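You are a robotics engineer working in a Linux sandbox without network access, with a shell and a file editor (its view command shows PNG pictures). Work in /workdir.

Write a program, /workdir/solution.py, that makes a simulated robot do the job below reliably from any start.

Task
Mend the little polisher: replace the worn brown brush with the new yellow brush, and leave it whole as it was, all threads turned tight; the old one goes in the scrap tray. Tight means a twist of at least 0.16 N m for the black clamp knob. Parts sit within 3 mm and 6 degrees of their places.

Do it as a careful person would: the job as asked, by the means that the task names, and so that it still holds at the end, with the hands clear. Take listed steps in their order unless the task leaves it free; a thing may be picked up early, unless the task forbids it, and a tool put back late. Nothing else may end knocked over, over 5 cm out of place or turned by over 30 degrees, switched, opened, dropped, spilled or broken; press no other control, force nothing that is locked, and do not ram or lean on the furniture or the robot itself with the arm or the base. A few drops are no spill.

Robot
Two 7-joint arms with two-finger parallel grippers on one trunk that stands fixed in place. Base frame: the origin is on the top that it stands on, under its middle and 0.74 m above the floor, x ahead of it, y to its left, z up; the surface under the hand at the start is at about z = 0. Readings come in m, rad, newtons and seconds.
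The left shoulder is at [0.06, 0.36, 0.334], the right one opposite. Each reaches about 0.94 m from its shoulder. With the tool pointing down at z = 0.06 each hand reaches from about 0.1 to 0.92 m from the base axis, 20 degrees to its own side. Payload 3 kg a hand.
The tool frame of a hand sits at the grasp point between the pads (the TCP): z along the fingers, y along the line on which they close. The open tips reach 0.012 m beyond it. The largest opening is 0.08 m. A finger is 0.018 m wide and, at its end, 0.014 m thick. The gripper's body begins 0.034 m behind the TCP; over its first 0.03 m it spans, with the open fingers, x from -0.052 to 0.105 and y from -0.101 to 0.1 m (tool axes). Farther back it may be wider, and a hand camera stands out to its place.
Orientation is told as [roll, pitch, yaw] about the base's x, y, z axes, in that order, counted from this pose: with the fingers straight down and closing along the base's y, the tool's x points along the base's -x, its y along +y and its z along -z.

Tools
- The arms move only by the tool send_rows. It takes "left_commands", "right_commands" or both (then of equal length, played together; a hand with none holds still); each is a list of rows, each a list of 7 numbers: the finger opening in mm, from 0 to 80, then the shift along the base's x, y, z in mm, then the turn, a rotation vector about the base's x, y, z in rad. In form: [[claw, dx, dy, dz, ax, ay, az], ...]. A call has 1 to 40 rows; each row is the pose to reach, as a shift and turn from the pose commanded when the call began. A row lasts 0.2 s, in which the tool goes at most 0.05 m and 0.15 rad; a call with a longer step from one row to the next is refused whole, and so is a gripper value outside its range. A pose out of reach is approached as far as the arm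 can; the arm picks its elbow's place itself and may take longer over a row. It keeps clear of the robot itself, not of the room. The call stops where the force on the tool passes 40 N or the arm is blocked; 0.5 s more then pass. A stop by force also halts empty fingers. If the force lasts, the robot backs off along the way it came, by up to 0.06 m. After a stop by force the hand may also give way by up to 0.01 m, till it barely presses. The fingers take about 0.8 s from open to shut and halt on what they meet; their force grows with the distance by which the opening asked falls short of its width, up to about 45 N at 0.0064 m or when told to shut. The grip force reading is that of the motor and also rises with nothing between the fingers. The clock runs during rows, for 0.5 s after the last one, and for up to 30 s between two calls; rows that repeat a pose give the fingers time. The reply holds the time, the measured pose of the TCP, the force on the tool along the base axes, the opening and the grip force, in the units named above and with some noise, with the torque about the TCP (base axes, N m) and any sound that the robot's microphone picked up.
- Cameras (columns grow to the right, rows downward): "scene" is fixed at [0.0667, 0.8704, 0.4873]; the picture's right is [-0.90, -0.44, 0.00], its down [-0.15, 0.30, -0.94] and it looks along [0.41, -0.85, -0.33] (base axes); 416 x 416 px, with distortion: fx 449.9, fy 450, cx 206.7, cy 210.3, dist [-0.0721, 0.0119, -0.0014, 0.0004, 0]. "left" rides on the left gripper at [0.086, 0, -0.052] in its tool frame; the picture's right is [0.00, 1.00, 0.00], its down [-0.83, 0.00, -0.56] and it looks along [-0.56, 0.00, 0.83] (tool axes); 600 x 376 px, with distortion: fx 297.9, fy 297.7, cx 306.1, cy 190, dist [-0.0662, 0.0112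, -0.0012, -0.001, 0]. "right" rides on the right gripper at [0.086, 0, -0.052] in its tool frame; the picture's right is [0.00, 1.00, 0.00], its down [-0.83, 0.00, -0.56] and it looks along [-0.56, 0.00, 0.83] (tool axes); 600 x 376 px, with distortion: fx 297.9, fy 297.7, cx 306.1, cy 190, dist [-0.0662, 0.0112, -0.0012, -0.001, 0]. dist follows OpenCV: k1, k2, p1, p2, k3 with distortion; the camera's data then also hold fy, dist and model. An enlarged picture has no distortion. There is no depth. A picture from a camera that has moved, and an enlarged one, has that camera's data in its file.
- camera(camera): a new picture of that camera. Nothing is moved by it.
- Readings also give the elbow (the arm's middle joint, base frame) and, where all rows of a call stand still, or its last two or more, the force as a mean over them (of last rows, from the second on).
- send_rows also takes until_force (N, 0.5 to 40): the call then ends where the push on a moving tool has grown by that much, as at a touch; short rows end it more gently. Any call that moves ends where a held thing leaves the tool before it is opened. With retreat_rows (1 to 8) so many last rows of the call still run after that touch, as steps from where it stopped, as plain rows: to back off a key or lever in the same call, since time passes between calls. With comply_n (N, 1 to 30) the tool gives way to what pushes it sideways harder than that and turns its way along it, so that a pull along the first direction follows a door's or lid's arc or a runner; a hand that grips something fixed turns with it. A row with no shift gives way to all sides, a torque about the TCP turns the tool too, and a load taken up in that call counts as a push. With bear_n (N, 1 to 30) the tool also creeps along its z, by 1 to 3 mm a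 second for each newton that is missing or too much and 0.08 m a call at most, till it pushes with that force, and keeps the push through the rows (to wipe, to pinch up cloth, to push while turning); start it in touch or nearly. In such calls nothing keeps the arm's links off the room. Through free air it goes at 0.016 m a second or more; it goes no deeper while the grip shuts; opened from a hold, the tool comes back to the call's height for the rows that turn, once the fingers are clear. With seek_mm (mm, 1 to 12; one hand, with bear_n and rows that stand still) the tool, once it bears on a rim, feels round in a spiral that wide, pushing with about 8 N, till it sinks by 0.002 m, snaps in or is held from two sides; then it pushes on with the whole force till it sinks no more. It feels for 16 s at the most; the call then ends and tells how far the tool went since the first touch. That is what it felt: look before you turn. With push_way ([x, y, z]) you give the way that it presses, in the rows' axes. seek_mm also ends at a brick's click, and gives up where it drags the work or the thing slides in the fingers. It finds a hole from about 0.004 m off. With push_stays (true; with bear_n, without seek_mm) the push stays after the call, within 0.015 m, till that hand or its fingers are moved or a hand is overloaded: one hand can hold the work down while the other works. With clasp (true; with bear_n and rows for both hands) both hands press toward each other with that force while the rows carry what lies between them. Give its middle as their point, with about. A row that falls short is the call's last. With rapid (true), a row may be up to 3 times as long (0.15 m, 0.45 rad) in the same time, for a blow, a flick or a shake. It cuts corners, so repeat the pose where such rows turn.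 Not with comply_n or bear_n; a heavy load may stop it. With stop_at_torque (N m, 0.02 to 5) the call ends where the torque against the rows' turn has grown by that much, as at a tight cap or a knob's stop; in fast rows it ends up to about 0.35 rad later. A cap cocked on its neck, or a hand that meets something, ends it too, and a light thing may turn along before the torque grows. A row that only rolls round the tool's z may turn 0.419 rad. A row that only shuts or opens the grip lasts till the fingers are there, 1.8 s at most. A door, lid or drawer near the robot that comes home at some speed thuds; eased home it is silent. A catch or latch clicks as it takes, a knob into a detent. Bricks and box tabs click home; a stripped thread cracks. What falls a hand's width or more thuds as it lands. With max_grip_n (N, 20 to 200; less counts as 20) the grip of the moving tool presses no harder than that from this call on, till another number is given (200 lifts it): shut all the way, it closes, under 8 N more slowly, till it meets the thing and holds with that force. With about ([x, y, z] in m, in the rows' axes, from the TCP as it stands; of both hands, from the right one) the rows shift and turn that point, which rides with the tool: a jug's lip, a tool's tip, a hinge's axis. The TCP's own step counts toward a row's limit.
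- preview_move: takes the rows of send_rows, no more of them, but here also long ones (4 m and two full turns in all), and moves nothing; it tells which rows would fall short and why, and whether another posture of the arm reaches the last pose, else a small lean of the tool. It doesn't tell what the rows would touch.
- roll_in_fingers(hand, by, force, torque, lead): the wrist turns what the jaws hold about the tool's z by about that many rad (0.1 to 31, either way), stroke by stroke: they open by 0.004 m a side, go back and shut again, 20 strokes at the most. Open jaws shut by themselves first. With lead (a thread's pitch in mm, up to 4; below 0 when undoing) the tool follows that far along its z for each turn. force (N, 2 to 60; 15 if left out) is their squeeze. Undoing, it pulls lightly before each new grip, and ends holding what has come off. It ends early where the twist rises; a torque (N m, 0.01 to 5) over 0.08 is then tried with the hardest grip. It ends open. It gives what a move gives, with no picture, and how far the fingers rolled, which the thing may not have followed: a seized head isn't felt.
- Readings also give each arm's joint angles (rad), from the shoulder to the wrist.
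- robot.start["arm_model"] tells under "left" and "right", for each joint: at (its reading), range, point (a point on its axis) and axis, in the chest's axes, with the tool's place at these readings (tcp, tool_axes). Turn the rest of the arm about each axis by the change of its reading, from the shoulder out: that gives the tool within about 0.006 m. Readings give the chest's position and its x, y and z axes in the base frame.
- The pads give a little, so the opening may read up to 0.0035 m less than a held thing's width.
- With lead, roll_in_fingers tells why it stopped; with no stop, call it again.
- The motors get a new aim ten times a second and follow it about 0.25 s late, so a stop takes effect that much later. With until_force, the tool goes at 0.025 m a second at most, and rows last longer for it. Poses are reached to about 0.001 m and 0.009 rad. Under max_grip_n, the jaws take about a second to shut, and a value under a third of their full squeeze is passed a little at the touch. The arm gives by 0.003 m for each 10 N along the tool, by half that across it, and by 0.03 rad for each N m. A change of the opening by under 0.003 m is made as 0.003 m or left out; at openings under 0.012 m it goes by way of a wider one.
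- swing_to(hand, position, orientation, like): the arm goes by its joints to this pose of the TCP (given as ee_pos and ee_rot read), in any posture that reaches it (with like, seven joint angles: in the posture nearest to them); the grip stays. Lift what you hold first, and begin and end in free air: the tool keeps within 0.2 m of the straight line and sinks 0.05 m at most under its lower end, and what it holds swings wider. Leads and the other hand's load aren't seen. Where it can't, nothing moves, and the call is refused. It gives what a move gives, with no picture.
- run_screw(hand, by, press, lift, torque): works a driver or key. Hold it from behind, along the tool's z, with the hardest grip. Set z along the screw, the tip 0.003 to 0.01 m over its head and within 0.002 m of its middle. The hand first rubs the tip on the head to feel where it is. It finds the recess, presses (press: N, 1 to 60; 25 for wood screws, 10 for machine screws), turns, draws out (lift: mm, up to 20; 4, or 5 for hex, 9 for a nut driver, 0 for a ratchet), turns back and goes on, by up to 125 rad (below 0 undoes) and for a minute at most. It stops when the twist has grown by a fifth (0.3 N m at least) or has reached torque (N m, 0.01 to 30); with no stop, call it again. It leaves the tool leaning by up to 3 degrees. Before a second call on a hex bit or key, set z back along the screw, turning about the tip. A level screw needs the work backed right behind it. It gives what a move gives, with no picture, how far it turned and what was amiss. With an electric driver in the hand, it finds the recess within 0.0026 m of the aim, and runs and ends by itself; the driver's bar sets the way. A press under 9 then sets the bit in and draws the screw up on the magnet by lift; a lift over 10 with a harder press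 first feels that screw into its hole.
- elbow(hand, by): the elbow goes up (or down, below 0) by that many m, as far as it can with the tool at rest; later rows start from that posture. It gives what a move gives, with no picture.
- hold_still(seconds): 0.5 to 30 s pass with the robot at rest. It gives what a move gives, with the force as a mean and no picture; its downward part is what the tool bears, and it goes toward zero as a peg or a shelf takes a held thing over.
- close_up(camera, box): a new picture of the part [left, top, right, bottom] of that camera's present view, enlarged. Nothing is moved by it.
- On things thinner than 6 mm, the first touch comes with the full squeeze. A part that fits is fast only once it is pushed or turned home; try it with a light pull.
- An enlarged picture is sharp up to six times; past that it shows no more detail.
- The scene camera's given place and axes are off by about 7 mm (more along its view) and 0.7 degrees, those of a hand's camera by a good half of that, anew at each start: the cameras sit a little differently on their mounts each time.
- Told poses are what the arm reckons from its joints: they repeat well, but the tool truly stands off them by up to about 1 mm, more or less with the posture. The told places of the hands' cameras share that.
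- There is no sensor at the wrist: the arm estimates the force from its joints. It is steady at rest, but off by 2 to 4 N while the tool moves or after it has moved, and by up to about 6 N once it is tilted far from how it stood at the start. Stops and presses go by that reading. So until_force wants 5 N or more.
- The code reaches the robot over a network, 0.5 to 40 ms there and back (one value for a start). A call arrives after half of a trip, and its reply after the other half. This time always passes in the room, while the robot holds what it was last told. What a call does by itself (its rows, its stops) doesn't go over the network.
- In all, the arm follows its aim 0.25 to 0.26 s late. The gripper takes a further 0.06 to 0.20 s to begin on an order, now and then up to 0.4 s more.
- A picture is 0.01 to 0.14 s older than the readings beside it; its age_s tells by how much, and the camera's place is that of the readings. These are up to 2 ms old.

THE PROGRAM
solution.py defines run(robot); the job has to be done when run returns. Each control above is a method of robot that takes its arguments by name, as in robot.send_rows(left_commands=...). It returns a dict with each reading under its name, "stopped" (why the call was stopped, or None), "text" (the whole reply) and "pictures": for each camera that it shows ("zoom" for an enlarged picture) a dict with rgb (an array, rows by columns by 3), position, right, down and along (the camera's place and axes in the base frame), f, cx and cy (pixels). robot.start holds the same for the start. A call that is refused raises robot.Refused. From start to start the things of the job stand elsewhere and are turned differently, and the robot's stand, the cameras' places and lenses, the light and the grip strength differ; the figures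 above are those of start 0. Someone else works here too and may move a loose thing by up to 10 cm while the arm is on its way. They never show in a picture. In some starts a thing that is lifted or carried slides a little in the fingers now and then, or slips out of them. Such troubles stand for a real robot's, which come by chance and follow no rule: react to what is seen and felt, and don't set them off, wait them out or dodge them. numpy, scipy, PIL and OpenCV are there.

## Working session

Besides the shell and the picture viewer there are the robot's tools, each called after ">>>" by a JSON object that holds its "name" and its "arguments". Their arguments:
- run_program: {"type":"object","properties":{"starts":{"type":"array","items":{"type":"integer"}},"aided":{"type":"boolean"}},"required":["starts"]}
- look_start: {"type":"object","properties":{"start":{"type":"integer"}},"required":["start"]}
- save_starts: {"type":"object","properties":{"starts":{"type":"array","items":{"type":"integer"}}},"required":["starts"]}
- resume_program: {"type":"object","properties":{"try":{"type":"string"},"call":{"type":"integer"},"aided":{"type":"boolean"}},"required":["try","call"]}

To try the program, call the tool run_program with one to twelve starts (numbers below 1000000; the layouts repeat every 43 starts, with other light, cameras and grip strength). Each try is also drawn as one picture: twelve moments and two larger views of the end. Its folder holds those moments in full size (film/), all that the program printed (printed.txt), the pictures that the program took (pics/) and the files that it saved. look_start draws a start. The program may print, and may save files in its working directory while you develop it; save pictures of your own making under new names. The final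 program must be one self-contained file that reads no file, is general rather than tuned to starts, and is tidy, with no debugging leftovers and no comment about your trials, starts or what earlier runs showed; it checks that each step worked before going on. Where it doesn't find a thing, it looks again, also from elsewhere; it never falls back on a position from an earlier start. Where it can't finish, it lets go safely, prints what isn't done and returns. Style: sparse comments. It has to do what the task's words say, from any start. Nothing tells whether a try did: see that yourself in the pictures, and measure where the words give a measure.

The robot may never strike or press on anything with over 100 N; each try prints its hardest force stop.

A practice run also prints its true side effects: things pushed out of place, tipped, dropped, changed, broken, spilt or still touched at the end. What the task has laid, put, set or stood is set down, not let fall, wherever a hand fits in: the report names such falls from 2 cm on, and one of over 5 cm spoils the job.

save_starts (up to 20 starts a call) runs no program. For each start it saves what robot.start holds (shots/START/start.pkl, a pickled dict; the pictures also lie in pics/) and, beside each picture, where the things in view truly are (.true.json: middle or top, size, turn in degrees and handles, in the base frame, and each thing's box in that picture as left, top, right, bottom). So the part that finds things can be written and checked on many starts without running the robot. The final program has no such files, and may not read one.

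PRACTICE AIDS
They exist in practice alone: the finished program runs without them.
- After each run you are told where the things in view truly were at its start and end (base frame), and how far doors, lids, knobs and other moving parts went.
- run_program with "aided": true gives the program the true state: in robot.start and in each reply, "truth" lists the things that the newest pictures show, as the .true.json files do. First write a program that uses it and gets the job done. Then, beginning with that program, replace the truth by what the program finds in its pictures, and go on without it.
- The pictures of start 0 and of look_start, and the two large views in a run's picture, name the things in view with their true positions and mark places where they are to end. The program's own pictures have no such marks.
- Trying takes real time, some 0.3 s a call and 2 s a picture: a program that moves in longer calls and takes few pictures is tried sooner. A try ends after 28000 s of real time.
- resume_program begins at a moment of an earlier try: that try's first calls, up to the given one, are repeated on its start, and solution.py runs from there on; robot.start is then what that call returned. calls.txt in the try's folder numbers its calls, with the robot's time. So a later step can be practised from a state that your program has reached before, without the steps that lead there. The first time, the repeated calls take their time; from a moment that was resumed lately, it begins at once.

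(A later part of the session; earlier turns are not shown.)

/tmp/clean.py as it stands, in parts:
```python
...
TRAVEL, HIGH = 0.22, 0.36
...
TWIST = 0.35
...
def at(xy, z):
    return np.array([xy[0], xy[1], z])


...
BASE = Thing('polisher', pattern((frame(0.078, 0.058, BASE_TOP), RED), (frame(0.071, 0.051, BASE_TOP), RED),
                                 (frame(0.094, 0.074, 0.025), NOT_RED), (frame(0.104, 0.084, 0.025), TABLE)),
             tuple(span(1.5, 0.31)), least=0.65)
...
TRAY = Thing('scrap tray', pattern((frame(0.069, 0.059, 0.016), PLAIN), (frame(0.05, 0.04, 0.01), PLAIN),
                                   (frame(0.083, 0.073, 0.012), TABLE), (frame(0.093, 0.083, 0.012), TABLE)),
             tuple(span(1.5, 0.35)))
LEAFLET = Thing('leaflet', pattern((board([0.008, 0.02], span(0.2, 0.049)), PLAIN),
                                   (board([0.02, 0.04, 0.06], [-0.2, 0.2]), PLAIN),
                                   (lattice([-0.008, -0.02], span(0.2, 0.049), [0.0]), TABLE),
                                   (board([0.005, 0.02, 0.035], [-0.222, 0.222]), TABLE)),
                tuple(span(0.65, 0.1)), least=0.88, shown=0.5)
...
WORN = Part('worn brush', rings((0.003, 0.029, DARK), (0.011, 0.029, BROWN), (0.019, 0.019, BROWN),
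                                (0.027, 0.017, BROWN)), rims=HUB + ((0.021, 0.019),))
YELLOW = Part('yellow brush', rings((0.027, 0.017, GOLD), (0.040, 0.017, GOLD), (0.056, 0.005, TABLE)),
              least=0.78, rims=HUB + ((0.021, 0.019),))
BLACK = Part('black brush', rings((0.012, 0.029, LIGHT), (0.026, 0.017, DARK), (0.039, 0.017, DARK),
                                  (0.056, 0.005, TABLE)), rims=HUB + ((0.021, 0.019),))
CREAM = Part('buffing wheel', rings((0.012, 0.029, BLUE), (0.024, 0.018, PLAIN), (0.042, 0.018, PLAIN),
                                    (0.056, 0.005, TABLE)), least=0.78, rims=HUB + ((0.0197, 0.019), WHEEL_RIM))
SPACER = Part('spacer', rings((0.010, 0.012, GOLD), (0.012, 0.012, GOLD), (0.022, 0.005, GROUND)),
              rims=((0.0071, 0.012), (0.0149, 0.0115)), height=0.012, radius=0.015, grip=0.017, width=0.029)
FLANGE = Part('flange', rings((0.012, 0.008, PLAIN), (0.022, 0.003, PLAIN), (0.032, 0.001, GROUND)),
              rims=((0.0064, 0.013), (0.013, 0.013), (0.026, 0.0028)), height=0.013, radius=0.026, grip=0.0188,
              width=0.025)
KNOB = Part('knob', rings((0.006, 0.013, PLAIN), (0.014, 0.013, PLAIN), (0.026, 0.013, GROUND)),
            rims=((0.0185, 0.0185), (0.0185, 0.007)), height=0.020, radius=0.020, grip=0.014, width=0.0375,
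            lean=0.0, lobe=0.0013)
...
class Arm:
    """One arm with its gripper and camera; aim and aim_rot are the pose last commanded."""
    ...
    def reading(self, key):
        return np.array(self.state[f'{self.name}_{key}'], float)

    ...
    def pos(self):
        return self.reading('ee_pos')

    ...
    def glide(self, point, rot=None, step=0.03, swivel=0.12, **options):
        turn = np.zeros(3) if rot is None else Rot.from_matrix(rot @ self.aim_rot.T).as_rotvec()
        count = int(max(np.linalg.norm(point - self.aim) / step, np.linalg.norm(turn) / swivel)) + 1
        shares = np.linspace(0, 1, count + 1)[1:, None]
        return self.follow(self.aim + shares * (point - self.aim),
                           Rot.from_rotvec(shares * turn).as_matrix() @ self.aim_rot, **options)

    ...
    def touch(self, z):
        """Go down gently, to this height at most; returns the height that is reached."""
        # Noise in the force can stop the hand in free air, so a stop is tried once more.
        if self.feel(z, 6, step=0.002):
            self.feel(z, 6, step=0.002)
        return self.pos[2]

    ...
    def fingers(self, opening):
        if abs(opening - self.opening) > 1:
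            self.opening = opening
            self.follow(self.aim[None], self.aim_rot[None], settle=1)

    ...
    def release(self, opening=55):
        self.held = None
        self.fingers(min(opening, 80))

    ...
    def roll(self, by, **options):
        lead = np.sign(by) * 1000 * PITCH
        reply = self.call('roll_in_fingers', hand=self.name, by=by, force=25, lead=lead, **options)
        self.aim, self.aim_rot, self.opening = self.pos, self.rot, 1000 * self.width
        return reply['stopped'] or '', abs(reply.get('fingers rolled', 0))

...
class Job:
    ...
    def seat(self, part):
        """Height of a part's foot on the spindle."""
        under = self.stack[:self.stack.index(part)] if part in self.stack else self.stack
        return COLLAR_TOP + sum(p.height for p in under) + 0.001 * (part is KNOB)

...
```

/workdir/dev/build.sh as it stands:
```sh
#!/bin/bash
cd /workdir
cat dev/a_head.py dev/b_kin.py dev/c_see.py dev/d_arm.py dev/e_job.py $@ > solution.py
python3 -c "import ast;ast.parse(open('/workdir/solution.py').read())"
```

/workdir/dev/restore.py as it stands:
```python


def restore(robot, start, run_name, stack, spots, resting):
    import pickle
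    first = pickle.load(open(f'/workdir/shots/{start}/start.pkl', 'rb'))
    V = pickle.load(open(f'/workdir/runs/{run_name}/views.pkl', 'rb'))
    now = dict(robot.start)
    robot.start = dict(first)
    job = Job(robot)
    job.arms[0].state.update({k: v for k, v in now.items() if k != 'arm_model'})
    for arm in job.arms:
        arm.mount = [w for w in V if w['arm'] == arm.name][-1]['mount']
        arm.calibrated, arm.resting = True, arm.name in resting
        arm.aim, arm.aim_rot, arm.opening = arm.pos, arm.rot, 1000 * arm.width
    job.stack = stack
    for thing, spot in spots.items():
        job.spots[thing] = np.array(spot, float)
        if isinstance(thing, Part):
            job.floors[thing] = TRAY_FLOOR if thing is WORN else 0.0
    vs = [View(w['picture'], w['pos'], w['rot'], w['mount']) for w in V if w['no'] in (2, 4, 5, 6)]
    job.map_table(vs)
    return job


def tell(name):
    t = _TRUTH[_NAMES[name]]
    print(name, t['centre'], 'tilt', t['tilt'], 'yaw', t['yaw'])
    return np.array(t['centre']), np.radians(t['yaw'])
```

>>> {"name": "run_program", "arguments": {"starts": [25800,25803,25807,25811,25814,25818,25822,25826,25829,25833,25837,25841], "aided": false}}

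```text
start 25800: the program ran to its end; ended at 761 s after 428 calls; force stops 0; side effects: none; picture: runs/072_start25800/film.png
truly, at the start (base frame, m): little polisher middle [0.256, -0.017, 0.085], turned -57.0 degrees; new yellow brush middle [0.07, -0.185, 0.015], turned 70.0 degrees; black shine brush middle [0.256, -0.017, 0.102], turned -57.0 degrees; cream buffing wheel middle [0.256, -0.017, 0.131], turned -57.0 degrees; steel flange middle [0.256, -0.017, 0.152], turned -57.0 degrees; black clamp knob middle [0.256, -0.017, 0.169], turned -57.0 degrees; worn brown brush middle [0.256, -0.017, 0.061], turned -57.0 degrees; scrap tray top [0.26, 0.235, 0.004], turned -90.0 degrees; polisher leaflet middle [0.554, 0.036, 0.133], turned -91.0 degrees; waterproofing spray can middle [0.71, 0.53, 0.095], turned -90.0 degrees; leather grease tin middle [0.69, 0.42, 0.018], turned -60.0 degrees
truly, at the end (base frame, m): little polisher middle [0.256, -0.017, 0.085], turned -57.0 degrees; new yellow brush middle [0.256, -0.018, 0.061], turned 54.0 degrees; black shine brush middle [0.256, -0.018, 0.102], turned -99.0 degrees; cream buffing wheel middle [0.256, -0.018, 0.131], turned -60.0 degrees; steel flange middle [0.256, -0.018, 0.152], turned -60.0 degrees; black clamp knob middle [0.256, -0.017, 0.169], turned -107.0 degrees; worn brown brush middle [0.256, 0.235, 0.019], turned -96.0 degrees; scrap tray top [0.26, 0.235, 0.004], turned -90.0 degrees
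The polisher is mended.

start 25803: the program ran to its end; ended at 756 s after 411 calls; force stops 0; side effects: none; picture: runs/072_start25803/film.png
truly, at the start (base frame, m): little polisher middle [0.142, -0.166, 0.085], turned -115.0 degrees; new yellow brush middle [0.356, -0.241, 0.015], turned 16.0 degrees; black shine brush middle [0.142, -0.166, 0.102], turned -115.0 degrees; cream buffing wheel middle [0.142, -0.166, 0.131], turned -115.0 degrees; steel flange middle [0.142, -0.166, 0.152], turned -115.0 degrees; black clamp knob middle [0.142, -0.166, 0.169], turned -115.0 degrees; worn brown brush middle [0.142, -0.166, 0.061], turned -115.0 degrees; scrap tray top [0.26, 0.035, 0.004], turned -90.0 degrees; polisher leaflet middle [0.585, -0.09, 0.133], turned -104.0 degrees; scrap tray middle [0.26, 0.035, 0.011], turned -90.0 degrees
truly, at the end (base frame, m): little polisher middle [0.142, -0.166, 0.085], turned -115.0 degrees; new yellow brush middle [0.142, -0.166, 0.061], turned -16.0 degrees; black shine brush middle [0.142, -0.166, 0.102], turned 31.0 degrees; cream buffing wheel middle [0.142, -0.165, 0.131], turned 49.0 degrees; steel flange middle [0.142, -0.165, 0.152], turned -136.0 degrees; black clamp knob middle [0.142, -0.166, 0.169], turned -168.0 degrees; worn brown brush middle [0.257, 0.037, 0.019], turned 157.0 degrees; scrap tray top [0.26, 0.035, 0.004], turned -90.0 degrees
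The polisher is mended.

start 25807: the program ran to its end; ended at 687 s after 398 calls; force stops 0; side effects: none; picture: runs/072_start25807/film.png
truly, at the start (base frame, m): little polisher middle [0.201, 0.105, 0.085], turned -43.0 degrees; new yellow brush middle [0.221, -0.154, 0.015], turned -163.0 degrees; black shine brush middle [0.201, 0.105, 0.102], turned -43.0 degrees; cream buffing wheel middle [0.201, 0.105, 0.131], turned -43.0 degrees; steel flange middle [0.201, 0.105, 0.152], turned -43.0 degrees; black clamp knob middle [0.201, 0.105, 0.169], turned -43.0 degrees; worn brown brush middle [0.201, 0.105, 0.061], turned -43.0 degrees; scrap tray top [0.26, 0.335, 0.004], turned -90.0 degrees; polisher leaflet middle [0.613, 0.057, 0.133], turned -86.0 degrees
truly, at the end (base frame, m): little polisher middle [0.201, 0.105, 0.085], turned -43.0 degrees; new yellow brush middle [0.202, 0.105, 0.061], turned 141.0 degrees; cream buffing wheel middle [0.202, 0.105, 0.131], turned -48.0 degrees; steel flange middle [0.201, 0.106, 0.152], turned -36.0 degrees; black clamp knob middle [0.201, 0.105, 0.169], turned -102.0 degrees; scrap tray top [0.26, 0.335, 0.004], turned -90.0 degrees
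The polisher is mended.

start 25811: the program ran to its end; ended at 776 s after 418 calls; force stops 0; side effects: none; picture: runs/072_start25811/film.png
truly, at the start (base frame, m): little polisher middle [0.201, 0.123, 0.085], turned -60.0 degrees; new yellow brush middle [0.132, -0.087, 0.015], turned -30.0 degrees; black shine brush middle [0.201, 0.123, 0.102], turned -60.0 degrees; cream buffing wheel middle [0.201, 0.123, 0.131], turned -60.0 degrees; steel flange middle [0.201, 0.123, 0.152], turned -60.0 degrees; black clamp knob middle [0.201, 0.123, 0.169], turned -60.0 degrees; worn brown brush middle [0.201, 0.123, 0.061], turned -60.0 degrees; scrap tray top [0.26, 0.335, 0.004], turned -90.0 degrees; polisher leaflet middle [0.518, 0.08, 0.133], turned -105.0 degrees
truly, at the end (base frame, m): little polisher middle [0.201, 0.123, 0.085], turned -60.0 degrees; new yellow brush middle [0.201, 0.123, 0.061], turned -84.0 degrees; black shine brush middle [0.201, 0.123, 0.102], turned -57.0 degrees; cream buffing wheel middle [0.2, 0.123, 0.131], turned -161.0 degrees; steel flange middle [0.2, 0.123, 0.152], turned 154.0 degrees; black clamp knob middle [0.201, 0.123, 0.169], turned -127.0 degrees; worn brown brush middle [0.258, 0.34, 0.019], turned -60.0 degrees; scrap tray top [0.26, 0.335, 0.004], turned -90.0 degrees
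The polisher is mended.

start 25814: the program ran to its end; ended at 748 s after 417 calls; force stops 0; side effects: none; picture: runs/072_start25814/film.png
truly, at the start (base frame, m): little polisher middle [0.3, -0.092, 0.085], turned -124.0 degrees; new yellow brush middle [0.036, -0.122, 0.015], turned 178.0 degrees; black shine brush middle [0.3, -0.092, 0.102], turned -124.0 degrees; cream buffing wheel middle [0.3, -0.092, 0.131], turned -124.0 degrees; steel flange middle [0.3, -0.092, 0.152], turned -124.0 degrees; black clamp knob middle [0.3, -0.092, 0.169], turned -124.0 degrees; worn brown brush middle [0.3, -0.092, 0.061], turned -124.0 degrees; scrap tray top [0.21, 0.135, 0.004], turned -90.0 degrees; polisher leaflet middle [0.556, -0.13, 0.133], turned -89.0 degrees; waterproofing spray can middle [0.66, 0.43, 0.095], turned -90.0 degrees; leather grease tin middle [0.64, 0.32, 0.018], turned -60.0 degrees
truly, at the end (base frame, m): little polisher middle [0.299, -0.092, 0.085], turned -124.0 degrees; new yellow brush middle [0.3, -0.092, 0.061], turned -126.0 degrees; black shine brush middle [0.3, -0.092, 0.102], turned -129.0 degrees; cream buffing wheel middle [0.3, -0.092, 0.131], turned -129.0 degrees; steel flange middle [0.299, -0.092, 0.152], turned -116.0 degrees; black clamp knob middle [0.299, -0.092, 0.169], turned 126.0 degrees; worn brown brush middle [0.206, 0.136, 0.019], turned 147.0 degrees; scrap tray top [0.21, 0.135, 0.004], turned -90.0 degrees
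The polisher is mended.

start 25818: the program ran to its end; ended at 811 s after 373 calls; force stops 0; side effects: none; picture: runs/072_start25818/film.png
truly, at the start (base frame, m): little polisher middle [0.237, -0.153, 0.085], turned -130.0 degrees; new yellow brush middle [0.271, -0.361, 0.015], turned 84.0 degrees; black shine brush middle [0.237, -0.153, 0.102], turned -130.0 degrees; cream buffing wheel middle [0.237, -0.153, 0.131], turned -130.0 degrees; steel flange middle [0.237, -0.153, 0.152], turned -130.0 degrees; black clamp knob middle [0.237, -0.153, 0.169], turned -130.0 degrees; worn brown brush middle [0.237, -0.153, 0.061], turned -130.0 degrees; scrap tray top [0.26, 0.085, 0.004], turned -90.0 degrees; polisher leaflet middle [0.595, -0.017, 0.133], turned -92.0 degrees
truly, at the end (base frame, m): little polisher middle [0.237, -0.153, 0.085], turned -130.0 degrees; new yellow brush middle [0.237, -0.154, 0.061], turned 130.0 degrees; black shine brush middle [0.237, -0.154, 0.102], turned -132.0 degrees; cream buffing wheel middle [0.237, -0.154, 0.131], turned -135.0 degrees; steel flange middle [0.237, -0.153, 0.152], turned -125.0 degrees; black clamp knob middle [0.237, -0.153, 0.169], turned 0.0 degrees; worn brown brush middle [0.259, 0.088, 0.019], turned 66.0 degrees
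The polisher is mended.

start 25822: the program ran to its end; ended at 1167 s after 554 calls; force stops 0; side effects: none; picture: runs/072_start25822/film.png
truly, at the start (base frame, m): little polisher middle [0.222, -0.203, 0.085], turned -140.0 degrees; new yellow brush middle [0.194, -0.482, 0.015], turned 140.0 degrees; black shine brush middle [0.222, -0.203, 0.102], turned -140.0 degrees; cream buffing wheel middle [0.222, -0.203, 0.131], turned -140.0 degrees; steel flange middle [0.222, -0.203, 0.152], turned -140.0 degrees; black clamp knob middle [0.222, -0.203, 0.169], turned -140.0 degrees; worn brown brush middle [0.222, -0.203, 0.061], turned -140.0 degrees; scrap tray top [0.26, 0.035, 0.004], turned -90.0 degrees; polisher leaflet middle [0.611, -0.216, 0.133], turned -80.0 degrees; leather grease tin middle [0.69, 0.22, 0.018], turned -60.0 degrees
truly, at the end (base frame, m): little polisher middle [0.238, -0.171, 0.085], turned -132.0 degrees; new yellow brush middle [0.238, -0.171, 0.061], turned -124.0 degrees; black shine brush middle [0.238, -0.171, 0.102], turned -26.0 degrees; cream buffing wheel middle [0.238, -0.171, 0.131], turned -117.0 degrees; steel flange middle [0.238, -0.17, 0.152], turned 110.0 degrees; black clamp knob middle [0.238, -0.171, 0.169], turned 97.0 degrees; worn brown brush middle [0.257, 0.036, 0.019], turned 116.0 degrees; scrap tray top [0.26, 0.035, 0.004], turned -90.0 degrees
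The polisher is mended.

start 25826: the program ran to its end; ended at 784 s after 431 calls; force stops 0; side effects: none; picture: runs/072_start25826/film.png
truly, at the start (base frame, m): little polisher middle [0.319, -0.042, 0.085], turned -90.0 degrees; new yellow brush middle [0.315, -0.321, 0.015], turned -3.0 degrees; black shine brush middle [0.319, -0.042, 0.102], turned -90.0 degrees; cream buffing wheel middle [0.319, -0.042, 0.131], turned -90.0 degrees; steel flange middle [0.319, -0.042, 0.152], turned -90.0 degrees; black clamp knob middle [0.319, -0.042, 0.169], turned -90.0 degrees; worn brown brush middle [0.319, -0.042, 0.061], turned -90.0 degrees; scrap tray top [0.21, 0.185, 0.004], turned -90.0 degrees; polisher leaflet middle [0.574, -0.09, 0.133], turned -99.0 degrees; waterproofing spray can middle [0.66, 0.48, 0.095], turned -90.0 degrees
truly, at the end (base frame, m): little polisher middle [0.319, -0.042, 0.085], turned -90.0 degrees; new yellow brush middle [0.319, -0.042, 0.061], turned -33.0 degrees; black shine brush middle [0.319, -0.042, 0.102], turned -94.0 degrees; cream buffing wheel middle [0.319, -0.042, 0.131], turned -90.0 degrees; steel flange middle [0.319, -0.042, 0.152], turned -93.0 degrees; black clamp knob middle [0.319, -0.042, 0.169], turned -161.0 degrees; worn brown brush middle [0.21, 0.19, 0.019], turned 179.0 degrees; scrap tray top [0.21, 0.185, 0.004], turned -90.0 degrees
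The spacer has slipped from the fingers.
The polisher is mended.

start 25829: the program ran to its end; ended at 754 s after 416 calls; force stops 0; side effects: none; picture: runs/072_start25829/film.png
truly, at the start (base frame, m): little polisher middle [0.211, -0.056, 0.085], turned -32.0 degrees; new yellow brush middle [0.188, -0.236, 0.015], turned -68.0 degrees; black shine brush middle [0.211, -0.056, 0.102], turned -32.0 degrees; cream buffing wheel middle [0.211, -0.056, 0.131], turned -32.0 degrees; steel flange middle [0.211, -0.056, 0.152], turned -32.0 degrees; black clamp knob middle [0.211, -0.056, 0.169], turned -32.0 degrees; worn brown brush middle [0.211, -0.056, 0.061], turned -32.0 degrees; scrap tray top [0.26, 0.235, 0.004], turned -90.0 degrees; polisher leaflet middle [0.538, -0.038, 0.133], turned -70.0 degrees; leather grease tin middle [0.69, 0.42, 0.018], turned -60.0 degrees; waterproofing spray can middle [0.71, 0.53, 0.095], turned -90.0 degrees
truly, at the end (base frame, m): little polisher middle [0.211, -0.056, 0.085], turned -32.0 degrees; new yellow brush middle [0.21, -0.056, 0.061], turned -86.0 degrees; black shine brush middle [0.21, -0.056, 0.102], turned -16.0 degrees; cream buffing wheel middle [0.21, -0.056, 0.131], turned -66.0 degrees; steel flange middle [0.21, -0.056, 0.152], turned 41.0 degrees; black clamp knob middle [0.211, -0.056, 0.169], turned -84.0 degrees
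The polisher is mended.

start 25833: the program ran to its end; ended at 825 s after 453 calls; force stops 0; side effects: none; picture: runs/072_start25833/film.png
truly, at the start (base frame, m): little polisher middle [0.316, 0.192, 0.085], turned -75.0 degrees; new yellow brush middle [0.183, -0.064, 0.015], turned -73.0 degrees; black shine brush middle [0.316, 0.192, 0.102], turned -75.0 degrees; cream buffing wheel middle [0.316, 0.192, 0.131], turned -75.0 degrees; steel flange middle [0.316, 0.192, 0.152], turned -75.0 degrees; black clamp knob middle [0.316, 0.192, 0.169], turned -75.0 degrees; worn brown brush middle [0.316, 0.192, 0.061], turned -75.0 degrees; scrap tray top [0.26, 0.435, 0.004], turned -90.0 degrees; polisher leaflet middle [0.632, 0.129, 0.133], turned -86.0 degrees
truly, at the end (base frame, m): little polisher middle [0.316, 0.192, 0.085], turned -75.0 degrees; new yellow brush middle [0.315, 0.192, 0.061], turned -58.0 degrees; black shine brush middle [0.316, 0.192, 0.102], turned 2.0 degrees; cream buffing wheel middle [0.316, 0.192, 0.131], turned -81.0 degrees; steel flange middle [0.316, 0.192, 0.152], turned -101.0 degrees; black clamp knob middle [0.316, 0.192, 0.169], turned -130.0 degrees; worn brown brush middle [0.257, 0.434, 0.019], turned -18.0 degrees; scrap tray top [0.26, 0.435, 0.004], turned -90.0 degrees
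The polisher is mended.

start 25837: the program ran to its end; ended at 1191 s after 567 calls; force stops 0; side effects: none; picture: runs/072_start25837/film.png
truly, at the start (base frame, m): little polisher middle [0.213, -0.215, 0.085], turned -146.0 degrees; new yellow brush middle [0.104, -0.509, 0.015], turned 71.0 degrees; black shine brush middle [0.213, -0.215, 0.102], turned -146.0 degrees; cream buffing wheel middle [0.213, -0.215, 0.131], turned -146.0 degrees; steel flange middle [0.213, -0.215, 0.152], turned -146.0 degrees; black clamp knob middle [0.213, -0.215, 0.169], turned -146.0 degrees; worn brown brush middle [0.213, -0.215, 0.061], turned -146.0 degrees; scrap tray top [0.16, 0.035, 0.004], turned -90.0 degrees; polisher leaflet middle [0.486, -0.246, 0.133], turned -89.0 degrees
truly, at the end (base frame, m): little polisher middle [0.342, 0.177, 0.085], turned 6.0 degrees; new yellow brush middle [0.342, 0.177, 0.061], turned -18.0 degrees; black shine brush middle [0.342, 0.177, 0.102], turned -26.0 degrees; cream buffing wheel middle [0.342, 0.177, 0.131], turned 6.0 degrees; steel flange middle [0.342, 0.177, 0.152], turned 175.0 degrees; black clamp knob middle [0.342, 0.177, 0.169], turned -45.0 degrees; worn brown brush middle [0.156, 0.036, 0.019], turned 134.0 degrees; scrap tray top [0.16, 0.035, 0.004], turned -90.0 degrees
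The polisher is mended.

start 25841: the program ran to its end; ended at 775 s after 429 calls; force stops 0; side effects: none; picture: runs/072_start25841/film.png
truly, at the start (base frame, m): little polisher middle [0.217, -0.128, 0.085], turned -154.0 degrees; new yellow brush middle [0.291, -0.312, 0.015], turned 8.0 degrees; black shine brush middle [0.217, -0.128, 0.102], turned -154.0 degrees; cream buffing wheel middle [0.217, -0.128, 0.131], turned -154.0 degrees; steel flange middle [0.217, -0.128, 0.152], turned -154.0 degrees; black clamp knob middle [0.217, -0.128, 0.169], turned -154.0 degrees; worn brown brush middle [0.217, -0.128, 0.061], turned -154.0 degrees; scrap tray top [0.26, 0.135, 0.004], turned -90.0 degrees; polisher leaflet middle [0.628, -0.02, 0.133], turned -101.0 degrees; scrap tray middle [0.26, 0.135, 0.011], turned -90.0 degrees
truly, at the end (base frame, m): little polisher middle [0.217, -0.128, 0.085], turned -154.0 degrees; new yellow brush middle [0.218, -0.128, 0.061], turned -3.0 degrees; black shine brush middle [0.218, -0.128, 0.102], turned -94.0 degrees; cream buffing wheel middle [0.218, -0.128, 0.131], turned -168.0 degrees; steel flange middle [0.217, -0.128, 0.152], turned -155.0 degrees; black clamp knob middle [0.217, -0.128, 0.169], turned 139.0 degrees; worn brown brush middle [0.254, 0.136, 0.019], turned 129.0 degrees; scrap tray top [0.26, 0.135, 0.004], turned -90.0 degrees
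The polisher is mended.
```

View /workdir/runs/072_start25837/film.png

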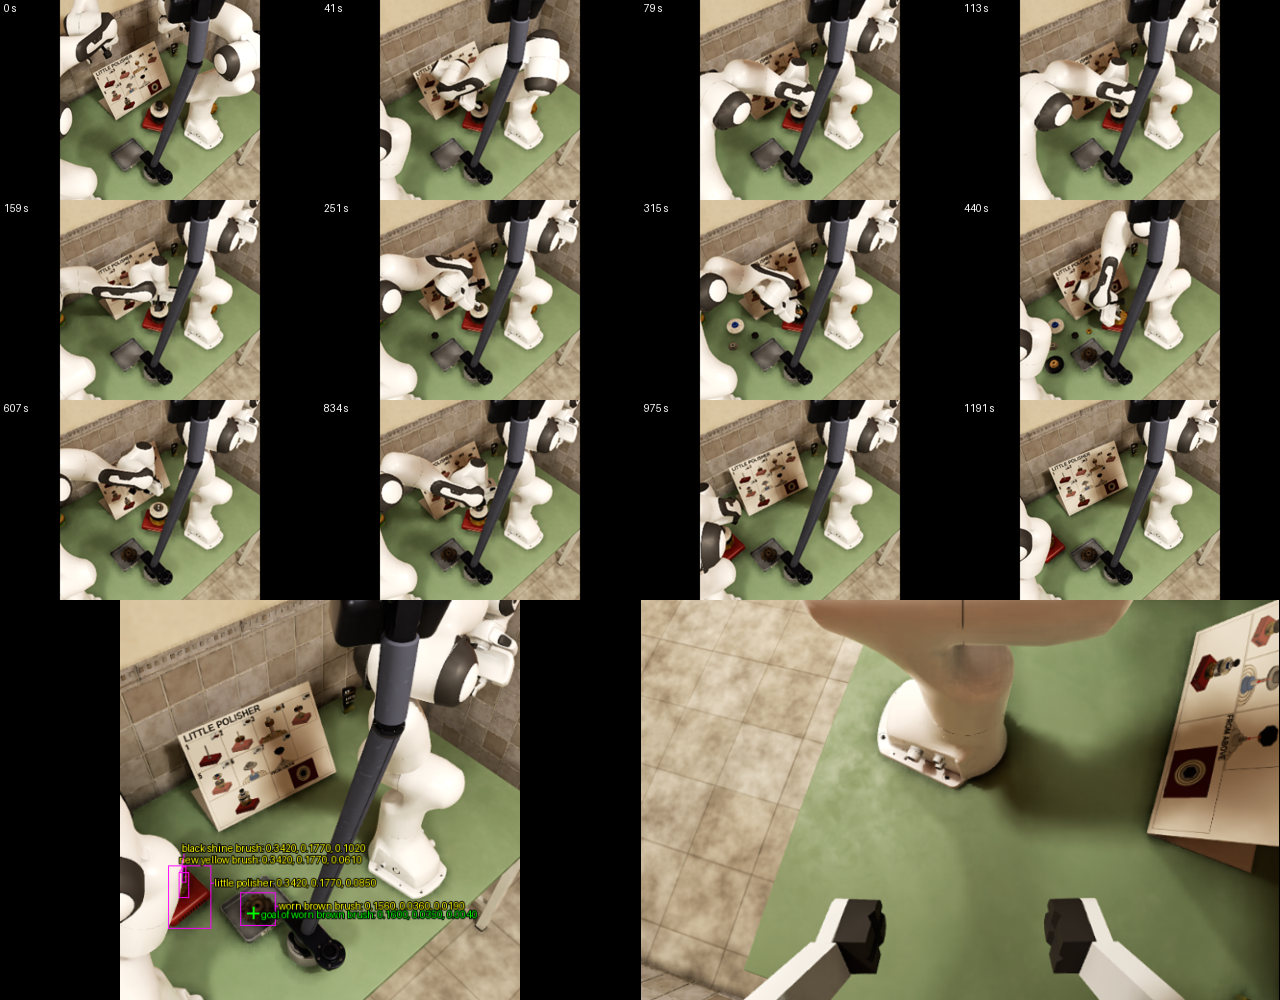

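```bash
cd /workdir; head -c 1500 runs/072_start25837/calls.txt; echo; sed -n 20,175p runs/072_start25837/calls.txt | cut -c1-170
```

```text
1 0.8 s send_rows
2 1.5 s send_rows
3 5.3 s swing_to
4 6.2 s send_rows
5 7.0 s send_rows
6 7.7 s send_rows
7 10.2 s swing_to
8 11.1 s send_rows
9 11.1 s camera
10 11.3 s camera
11 11.4 s camera
12 11.6 s camera
13 15.0 s swing_to
14 15.0 s camera
15 15.7 s send_rows
16 19.1 s swing_to
17 20.1 s send_rows
18 23.5 s swing_to
19 23.5 s camera
20 24.2 s send_rows
21 27.6 s swing_to
22 28.5 s send_rows
23 35.3 s send_rows
24 37.0 s send_rows
25 37.0 s camera
26 38.2 s send_rows
27 38.2 s camera
28 39.7 s send_rows
29 39.7 s camera
30 41.2 s send_rows
31 41.3 s camera
32 43.0 s send_rows
33 44.5 s elbow
34 48.0 s swing_to
35 48.9 s send_rows
36 53.9 s send_rows
37 58.8 s send_rows
38 62.4 s send_rows
39 62.4 s camera
40 63.5 s send_rows
41 63.5 s camera
42 65.1 s send_rows
43 65.1 s camera
44 66.6 s send_rows
45 66.6 s camera
46 68.1 s send_rows
47 69.5 s send_rows
48 69.5 s camera
49 71.1 s send_rows
50 74.2 s swing_to
51 75.9 s send_rows
52 78.3 s send_rows
53 79.4 s send_rows
54 80.2 s send_rows
55 81.7 s send_rows
56 82.8 s send_rows
57 84.5 s send_rows
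58 85.6 s send_rows
59 86.4 s send_rows
60 88.3 s send_rows
61 89.4 s send_rows
62 91.1 s send_rows
63 92.4 s send_rows
64 93.2 s send_rows
65 95.1 s send_rows
66 96.2 s send_rows
67 97.9 s send_rows
68 99.5 s send_rows
69 100.2 s send_rows
70 102.1 s send_rows
71 103.4 s send_rows
72 105.2 s send_rows
73 107.5 s send_rows
74 108.2 s send_rows
75 110.2 s send_rows
76 111.5 s send_rows
77 113.2 s send_rows
78 114.8 s send_rows
79
20 24.2 s send_rows
21 27.6 s swing_to
22 28.5 s send_rows
23 35.3 s send_rows
24 37.0 s send_rows
25 37.0 s camera
26 38.2 s send_rows
27 38.2 s camera
28 39.7 s send_rows
29 39.7 s camera
30 41.2 s send_rows
31 41.3 s camera
32 43.0 s send_rows
33 44.5 s elbow
34 48.0 s swing_to
35 48.9 s send_rows
36 53.9 s send_rows
37 58.8 s send_rows
38 62.4 s send_rows
39 62.4 s camera
40 63.5 s send_rows
41 63.5 s camera
42 65.1 s send_rows
43 65.1 s camera
44 66.6 s send_rows
45 66.6 s camera
46 68.1 s send_rows
47 69.5 s send_rows
48 69.5 s camera
49 71.1 s send_rows
50 74.2 s swing_to
51 75.9 s send_rows
52 78.3 s send_rows
53 79.4 s send_rows
54 80.2 s send_rows
55 81.7 s send_rows
56 82.8 s send_rows
57 84.5 s send_rows
58 85.6 s send_rows
59 86.4 s send_rows
60 88.3 s send_rows
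61 89.4 s send_rows
62 91.1 s send_rows
63 92.4 s send_rows
64 93.2 s send_rows
65 95.1 s send_rows
66 96.2 s send_rows
67 97.9 s send_rows
68 99.5 s send_rows
69 100.2 s send_rows
70 102.1 s send_rows
71 103.4 s send_rows
72 105.2 s send_rows
73 107.5 s send_rows
74 108.2 s send_rows
75 110.2 s send_rows
76 111.5 s send_rows
77 113.2 s send_rows
78 114.8 s send_rows
79 115.5 s send_rows
80 117.4 s send_rows
81 118.5 s send_rows
82 120.2 s send_rows
83 121.8 s send_rows
84 122.5 s send_rows
85 124.5 s send_rows
86 125.6 s send_rows
87 127.4 s send_rows
88 128.9 s send_rows
89 132.0 s send_rows
90 133.9 s send_rows
91 135.1 s send_rows
92 136.8 s send_rows
93 138.3 s send_rows
94 139.0 s send_rows
95 141.0 s send_rows
96 142.3 s send_rows
97 144.0 s send_rows
98 145.6 s send_rows
99 146.3 s send_rows
100 148.2 s send_rows
101 149.3 s send_rows
102 151.0 s send_rows
103 152.2 s send_rows
104 152.9 s send_rows
105 154.8 s send_rows
106 155.9 s send_rows
107 157.7 s send_rows
108 159.2 s send_rows
109 159.9 s send_rows
110 161.8 s send_rows
111 163.2 s send_rows
112 164.9 s send_rows
113 166.8 s send_rows
114 167.6 s send_rows
115 169.5 s send_rows
116 170.6 s send_rows
117 172.3 s send_rows
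118 174.3 s send_rows
119 175.1 s send_rows
120 177.0 s send_rows
121 178.3 s send_rows
122 180.1 s send_rows
123 182.6 s send_rows
124 183.3 s send_rows
125 185.2 s send_rows
126 186.5 s send_rows
127 188.2 s send_rows
128 189.8 s send_rows
129 190.5 s send_rows
130 192.4 s send_rows
131 193.6 s send_rows
132 195.3 s send_rows
133 197.4 s send_rows
134 198.9 s send_rows
135 225.8 s roll_in_fingers
136 226.8 s send_rows
137 227.6 s send_rows
138 229.7 s elbow
139 234.1 s send_rows
140 235.8 s send_rows
141 237.9 s send_rows
142 238.9 s send_rows
143 240.1 s send_rows
144 241.2 s send_rows
145 243.1 s send_rows
146 243.1 s camera
147 248.2 s send_rows
148 249.5 s send_rows
149 249.5 s camera
150 250.7 s send_rows
151 253.5 s send_rows
152 254.8 s send_rows
153 256.7 s send_rows
154 262.1 s send_rows
155 265.1 s send_rows
156 266.8 s send_rows
157 268.9 s send_rows
158 270.0 s send_rows
159 271.3 s send_rows
160 272.4 s send_rows
161 274.3 s send_rows
162 274.3 s camera
163 279.4 s send_rows
164 280.9 s send_rows
165 280.9 s camera
166 282.1 s send_rows
167 285.5 s send_rows
168 286.8 s send_rows
169 289.8 s send_rows
170 295.0 s send_rows
171 295.9 s send_rows
172 297.7 s send_rows
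173 299.7 s send_rows
174 300.8 s send_rows
175 301.9 s send_rows
```

```bash
cd /workdir; awk '$2>585' runs/072_start25837/calls.txt | awk '{printf "%s:%s%s ", $1,$2,($4=="send_rows"?"":"["$4"]")} END{print ""}' | fold -w 200; ls runs/072_start25837/pics/*.png | tail -22 | xargs -n1 basename | tr '\n' ' '; cat dev/pl.py
```

```text
331:585.2[swing_to] 332:586.1 333:591.1 334:594.6 335:594.6[camera] 336:596.8 337:596.8[camera] 338:597.7 339:599.8 340:601.1 341:602.5 342:602.5[camera] 343:607.3 344:607.3[camera] 345:609.1 346:611.
1 347:612.0 348:612.9 349:615.0 350:616.1 351:617.0 352:617.9 353:619.5 354:620.6 355:621.5 356:622.5 357:624.3 358:625.4 359:626.8 360:627.9 361:628.6 362:629.7 363:630.8 364:632.8 365:634.3 366:635.
0 367:636.8 368:637.9 369:639.8 370:640.9 371:641.6 372:643.4 373:644.5 374:646.4 375:647.5 376:648.2 377:650.0 378:651.3 379:653.2 380:654.3 381:655.0 382:656.8 383:658.1 384:659.4 385:660.7 386:661.
9 387:722.4[roll_in_fingers] 388:723.1 389:780.6[roll_in_fingers] 390:781.3 391:819.8[roll_in_fingers] 392:820.5 393:833.7[roll_in_fingers] 394:834.6 395:835.3 396:837.1 397:838.1 398:838.8 399:839.7 
400:840.5 401:843.7[swing_to] 402:845.3 403:846.9[elbow] 404:850.5[swing_to] 405:853.0[swing_to] 406:853.9 407:855.3 408:856.1 409:860.8[swing_to] 410:862.5 411:862.5[camera] 412:864.2 413:869.4[swing
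_to] 414:870.3 415:870.3[camera] 416:873.7 417:873.7[camera] 418:878.9 419:880.8 420:880.8[camera] 421:883.8 422:886.2 423:887.3 424:888.1 425:889.6 426:890.7 427:892.8 428:894.0 429:894.7 430:896.8 4
31:897.9 432:900.0 433:901.1 434:901.9 435:904.0 436:905.3 437:907.4 438:908.8 439:909.5 440:911.6 441:912.9 442:915.0 443:916.2 444:916.9 445:919.0 446:920.3 447:922.5 448:923.6 449:924.3 450:926.4 4
51:927.7 452:929.9 453:931.0 454:931.7 455:933.8 456:935.1 457:937.3 458:938.4 459:939.1 460:941.2 461:942.4 462:944.5 463:945.6 464:946.3 465:948.4 466:949.8 467:951.9 468:953.0 469:953.7 470:955.8 4
71:957.0 472:959.1 473:960.2 474:960.9 475:963.0 476:964.2 477:966.3 478:967.4 479:968.1 480:970.2 481:971.4 482:973.5 483:974.6 484:975.3 485:977.5 486:978.6 487:980.5 488:981.6 489:983.1 490:992.3[r
oll_in_fingers] 491:993.4 492:994.1 493:994.2[camera] 494:996.0 495:997.0[elbow] 496:1000.1[swing_to] 497:1001.9 498:1001.9[camera] 499:1003.7 500:1005.6 501:1006.5 502:1007.4 503:1009.5 504:1010.6 50
5:1011.5 506:1012.4 507:1014.1 508:1015.2 509:1016.1 510:1017.0 511:1018.9 512:1020.0 513:1021.1 514:1022.2 515:1023.0 516:1024.5 517:1026.0 518:1028.1 519:1029.2 520:1030.0 521:1032.1 522:1033.4 523:
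1035.5 524:1037.1 525:1037.8 526:1039.9 527:1041.2 528:1043.3 529:1044.9 530:1045.6 531:1047.7 532:1049.0 533:1051.2 534:1052.7 535:1053.4 536:1055.5 537:1056.7 538:1060.0 539:1061.5 540:1062.2 541:10
64.4 542:1065.5 543:1067.6 544:1069.2 545:1069.9 546:1072.0 547:1073.3 548:1074.9 549:1076.0 550:1077.0 551:1133.2[roll_in_fingers] 552:1134.0 553:1162.4[roll_in_fingers] 554:1163.1 555:1175.5[roll_in
_fingers] 556:1176.4 557:1177.3 558:1178.9 559:1181.2 560:1182.1 561:1182.9 562:1184.4 563:1185.9 564:1190.4[swing_to] 565:1191.3 
321_right.png 323_right.png 332_right.png 334_right.png 339_right.png 342_right.png 344_right.png 354_right.png 356_right.png 361_right.png 364_right.png 366_right.png 380_left.png 382_left.png 387_left.png 390_left.png 463_left.png 467_left.png 469_left.png 473_left.png 548_left.png 553_left.png import sys, json, glob, os, numpy as np
from PIL import Image, ImageDraw
d='runs/'+sys.argv[1]; a,b=int(sys.argv[2]),int(sys.argv[3]); cols=int(sys.argv[4]) if len(sys.argv)>4 else 3
sc=float(sys.argv[5]) if len(sys.argv)>5 else 0.7
ims=[]
for f in sorted(glob.glob(d+'/pics/*.png')):
    n=int(os.path.basename(f)[:3])
    if a<=n<=b and 'scene' not in f:
        j=json.load(open(f[:-4]+'.json'))
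        im=Image.open(f).convert('RGB'); im=im.resize((int(600*sc),int(376*sc)))
        ImageDraw.Draw(im).text((3,3),f"{os.path.basename(f)[:-4]} {np.round(j['position'],2)}",fill=(255,255,0))
        ims.append(im)
w,h=ims[0].size
M=Image.new('RGB',(w*cols,h*((len(ims)+cols-1)//cols)))
for i,im in enumerate(ims): M.paste(im,(w*(i%cols),h*(i//cols)))
M.save(sys.argv[6] if len(sys.argv)>6 else '/tmp/m.png'); print(len(ims),M.size)
```

```bash
cd /workdir; python3 dev/pl.py 072_start25837 387 560 3 0.8; ls runs/072_start25837/film
```

```text
8 (1440, 900)
00_0s.png
01_41s.png
02_79s.png
03_113s.png
04_159s.png
05_251s.png
06_315s.png
07_440s.png
08_607s.png
09_834s.png
10_975s.png
11_1191s.png
```

View /tmp/m.png

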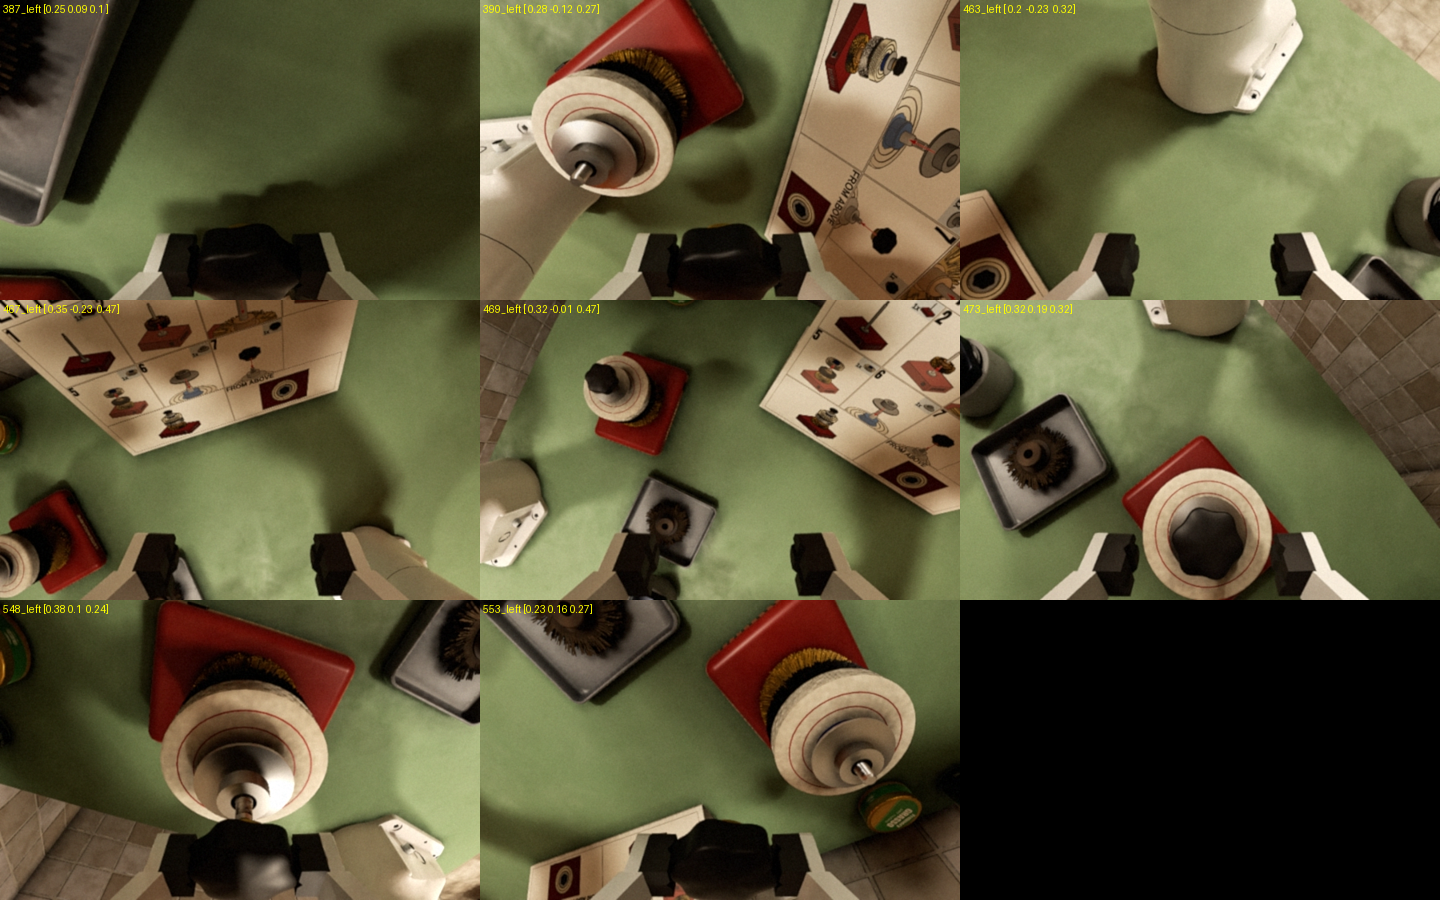

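```bash
cd /workdir; cat > /tmp/x2.py <<'EOF'


def _run(robot):
    job = restore(robot, 37, '069_start21537', [YELLOW, SPACER, BLACK, CREAM, FLANGE, KNOB], {BASE: (0.213, -0.215, 0.59), TRAY: (0.16, 0.035, 1.56),
        LEAFLET: (0.3895, -0.2477, 0.017), WORN: (0.16, 0.035, 0)}, ('right',))
    arm = job.arms[0]
    print(arm.state['text'])
    job.spots[BASE][:2] = arm.pos[:2]
    call = Arm.call
    def loud(self, tool, **o):
        r = call(self, tool, **o)
        print(tool, np.round(self.pos, 4), round(self.yaw, 2), 'w', self.width, 'F', self.reading('wrist_force'), 'q', self.reading('joint angles'), r.get('stopped'), r.get('fingers rolled'), r.get('sound'))
        return r
    Arm.call = loud
    top = job.seat(KNOB) + KNOB.height
    print(arm.roll(15, torque=TWIST))
    try:
        arm.release(60)
        print(arm.glide(at(job.spots[BASE], top + 0.025)))
        arm.fingers(0)
        print(arm.touch(top + 0.008) - 0.012 - top)
        arm.glide(at(arm.aim, TRAVEL))
    except Again:
        print('Again')
EOF
dev/build.sh dev/debug.py dev/restore.py /tmp/x2.py
```

```text
(no output)
```

>>> {"name": "resume_program", "arguments": {"try": "072_start25837", "call": 392, "aided": true}}

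```text
start 25837: the program ran to its end; ended at 847 s after 13 calls; force stops 0; side effects: sp motor on the floor; picture: runs/073_start25837/film.png
truly, at the start (base frame, m): little polisher middle [0.213, -0.215, 0.085], turned -146.0 degrees; new yellow brush middle [0.104, -0.509, 0.015], turned 71.0 degrees; black shine brush middle [0.213, -0.215, 0.102], turned -146.0 degrees; cream buffing wheel middle [0.213, -0.215, 0.131], turned -146.0 degrees; steel flange middle [0.213, -0.215, 0.152], turned -146.0 degrees; black clamp knob middle [0.213, -0.215, 0.169], turned -146.0 degrees; worn brown brush middle [0.213, -0.215, 0.061], turned -146.0 degrees; scrap tray top [0.16, 0.035, 0.004], turned -90.0 degrees; polisher leaflet middle [0.486, -0.246, 0.133], turned -89.0 degrees
truly, at the end (base frame, m): little polisher middle [0.565, 0.816, -0.655], turned 2.0 degrees; worn brown brush middle [0.156, 0.036, 0.019], turned 134.0 degrees; scrap tray top [0.16, 0.035, 0.004], turned -90.0 degrees
t_force: [0.8, -0.3, -0.9]
right_moment: [0.2, 0.06, -0.11]
right_width: 0.0554
right_grasp_force: 0.0
right_joint angles: [-1.33, -0.466, 0.024, 2.311, 0.005, 2.08, -0.016]
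right_elbow: [0.0461, -0.2929, 0.6532]
left joints allow a turn about the tool's z of: [2.269, -4.014]
chest position: [0.0001, 0.0001, 0.3338]
chest axes: [[1.0, 0.0, 0.0], [0.0, 1.0, 0.0], [0.0, 0.0, 1.0]]
roll_in_fingers [ 0.2126 -0.2108  0.1714] 2.95 w 0.0582 F [-0.6  0.   0.4] q [ 0.461  0.52   0.895  2.039 -0.559  0.838 -1.773] the twist at the wrist rose to the torque asked for 0.017 None
('the twist at the wrist rose to the torque asked for', 0.017)
send_rows [ 0.2126 -0.2108  0.1714] 2.83 w 0.0582 F [-0.6  0.4  0.4] q [ 0.461  0.52   0.895  2.039 -0.559  0.838 -1.773] None None None
send_rows [ 0.2126 -0.2108  0.1746] 2.83 w 0.0582 F [-0.1  0.4 -0.7] q [ 0.456  0.515  0.901  2.037 -0.553  0.843 -1.777] None None None
fell short
send_rows [ 0.2127 -0.2108  0.1745] 2.83 w 0.038 F [-0.3  0.7 -0.6] q [ 0.456  0.515  0.901  2.037 -0.553  0.843 -1.777] None None None
send_rows [ 0.2127 -0.2108  0.1745] 2.83 w 0.038 F [-0.5  0.5 -0.6] q [ 0.456  0.515  0.901  2.037 -0.553  0.843 -1.777] None None None
send_rows [ 0.2126 -0.2108  0.1745] 2.83 w 0.038 F [-0.3  0.4 -0.4] q [ 0.456  0.515  0.901  2.037 -0.553  0.843 -1.777] None None None
swing_to [ 0.2126 -0.2108  0.1745] 2.83 w 0.038 F [-0.3  0.4 -0.4] q [ 0.456  0.515  0.901  2.037 -0.553  0.843 -1.777] refused: it found no way there; nothing moved None None
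swing_to [ 0.2126 -0.2108  0.1745] 2.83 w 0.038 F [-0.3  0.4 -0.4] q [ 0.456  0.515  0.901  2.037 -0.553  0.843 -1.777] refused: it found no way there; nothing moved None None
send_rows [ 0.2126 -0.2108  0.1745] 2.83 w 0.038 F [-0.4  0.6 -0.6] q [ 0.456  0.515  0.901  2.037 -0.553  0.843 -1.777] None None None
send_rows [ 0.2126 -0.2108  0.1745] 2.83 w 0.038 F [-0.3  0.6 -0.4] q [ 0.456  0.515  0.901  2.037 -0.553  0.843 -1.777] None None None
swing_to [0.3142 0.4169 0.2746] 2.83 w 0.0 F [-2.4  0.2  0.1] q [-1.1   -0.714  0.873  2.639  0.309  1.567 -0.515] stopped (left hand): the held thing left the tool; the commanded pose is now the measured one None None
swing_to [0.1242 0.5913 0.4203] 0.09 w 0.0 F [ 0.  -0.1  1.8] q [-1.321e+00 -4.640e-01  1.900e-02  2.309e+00  2.000e-03  2.082e+00
 -7.000e-03] None None None
send_rows [0.1242 0.5913 0.4203] 1.3 w 0.0 F [-0.1 -0.2  1.8] q [-1.319 -0.464  0.019  2.309  0.     2.082 -0.009] None None None
Again
calls 13 pics 0 time 847.4 cpu 1
```

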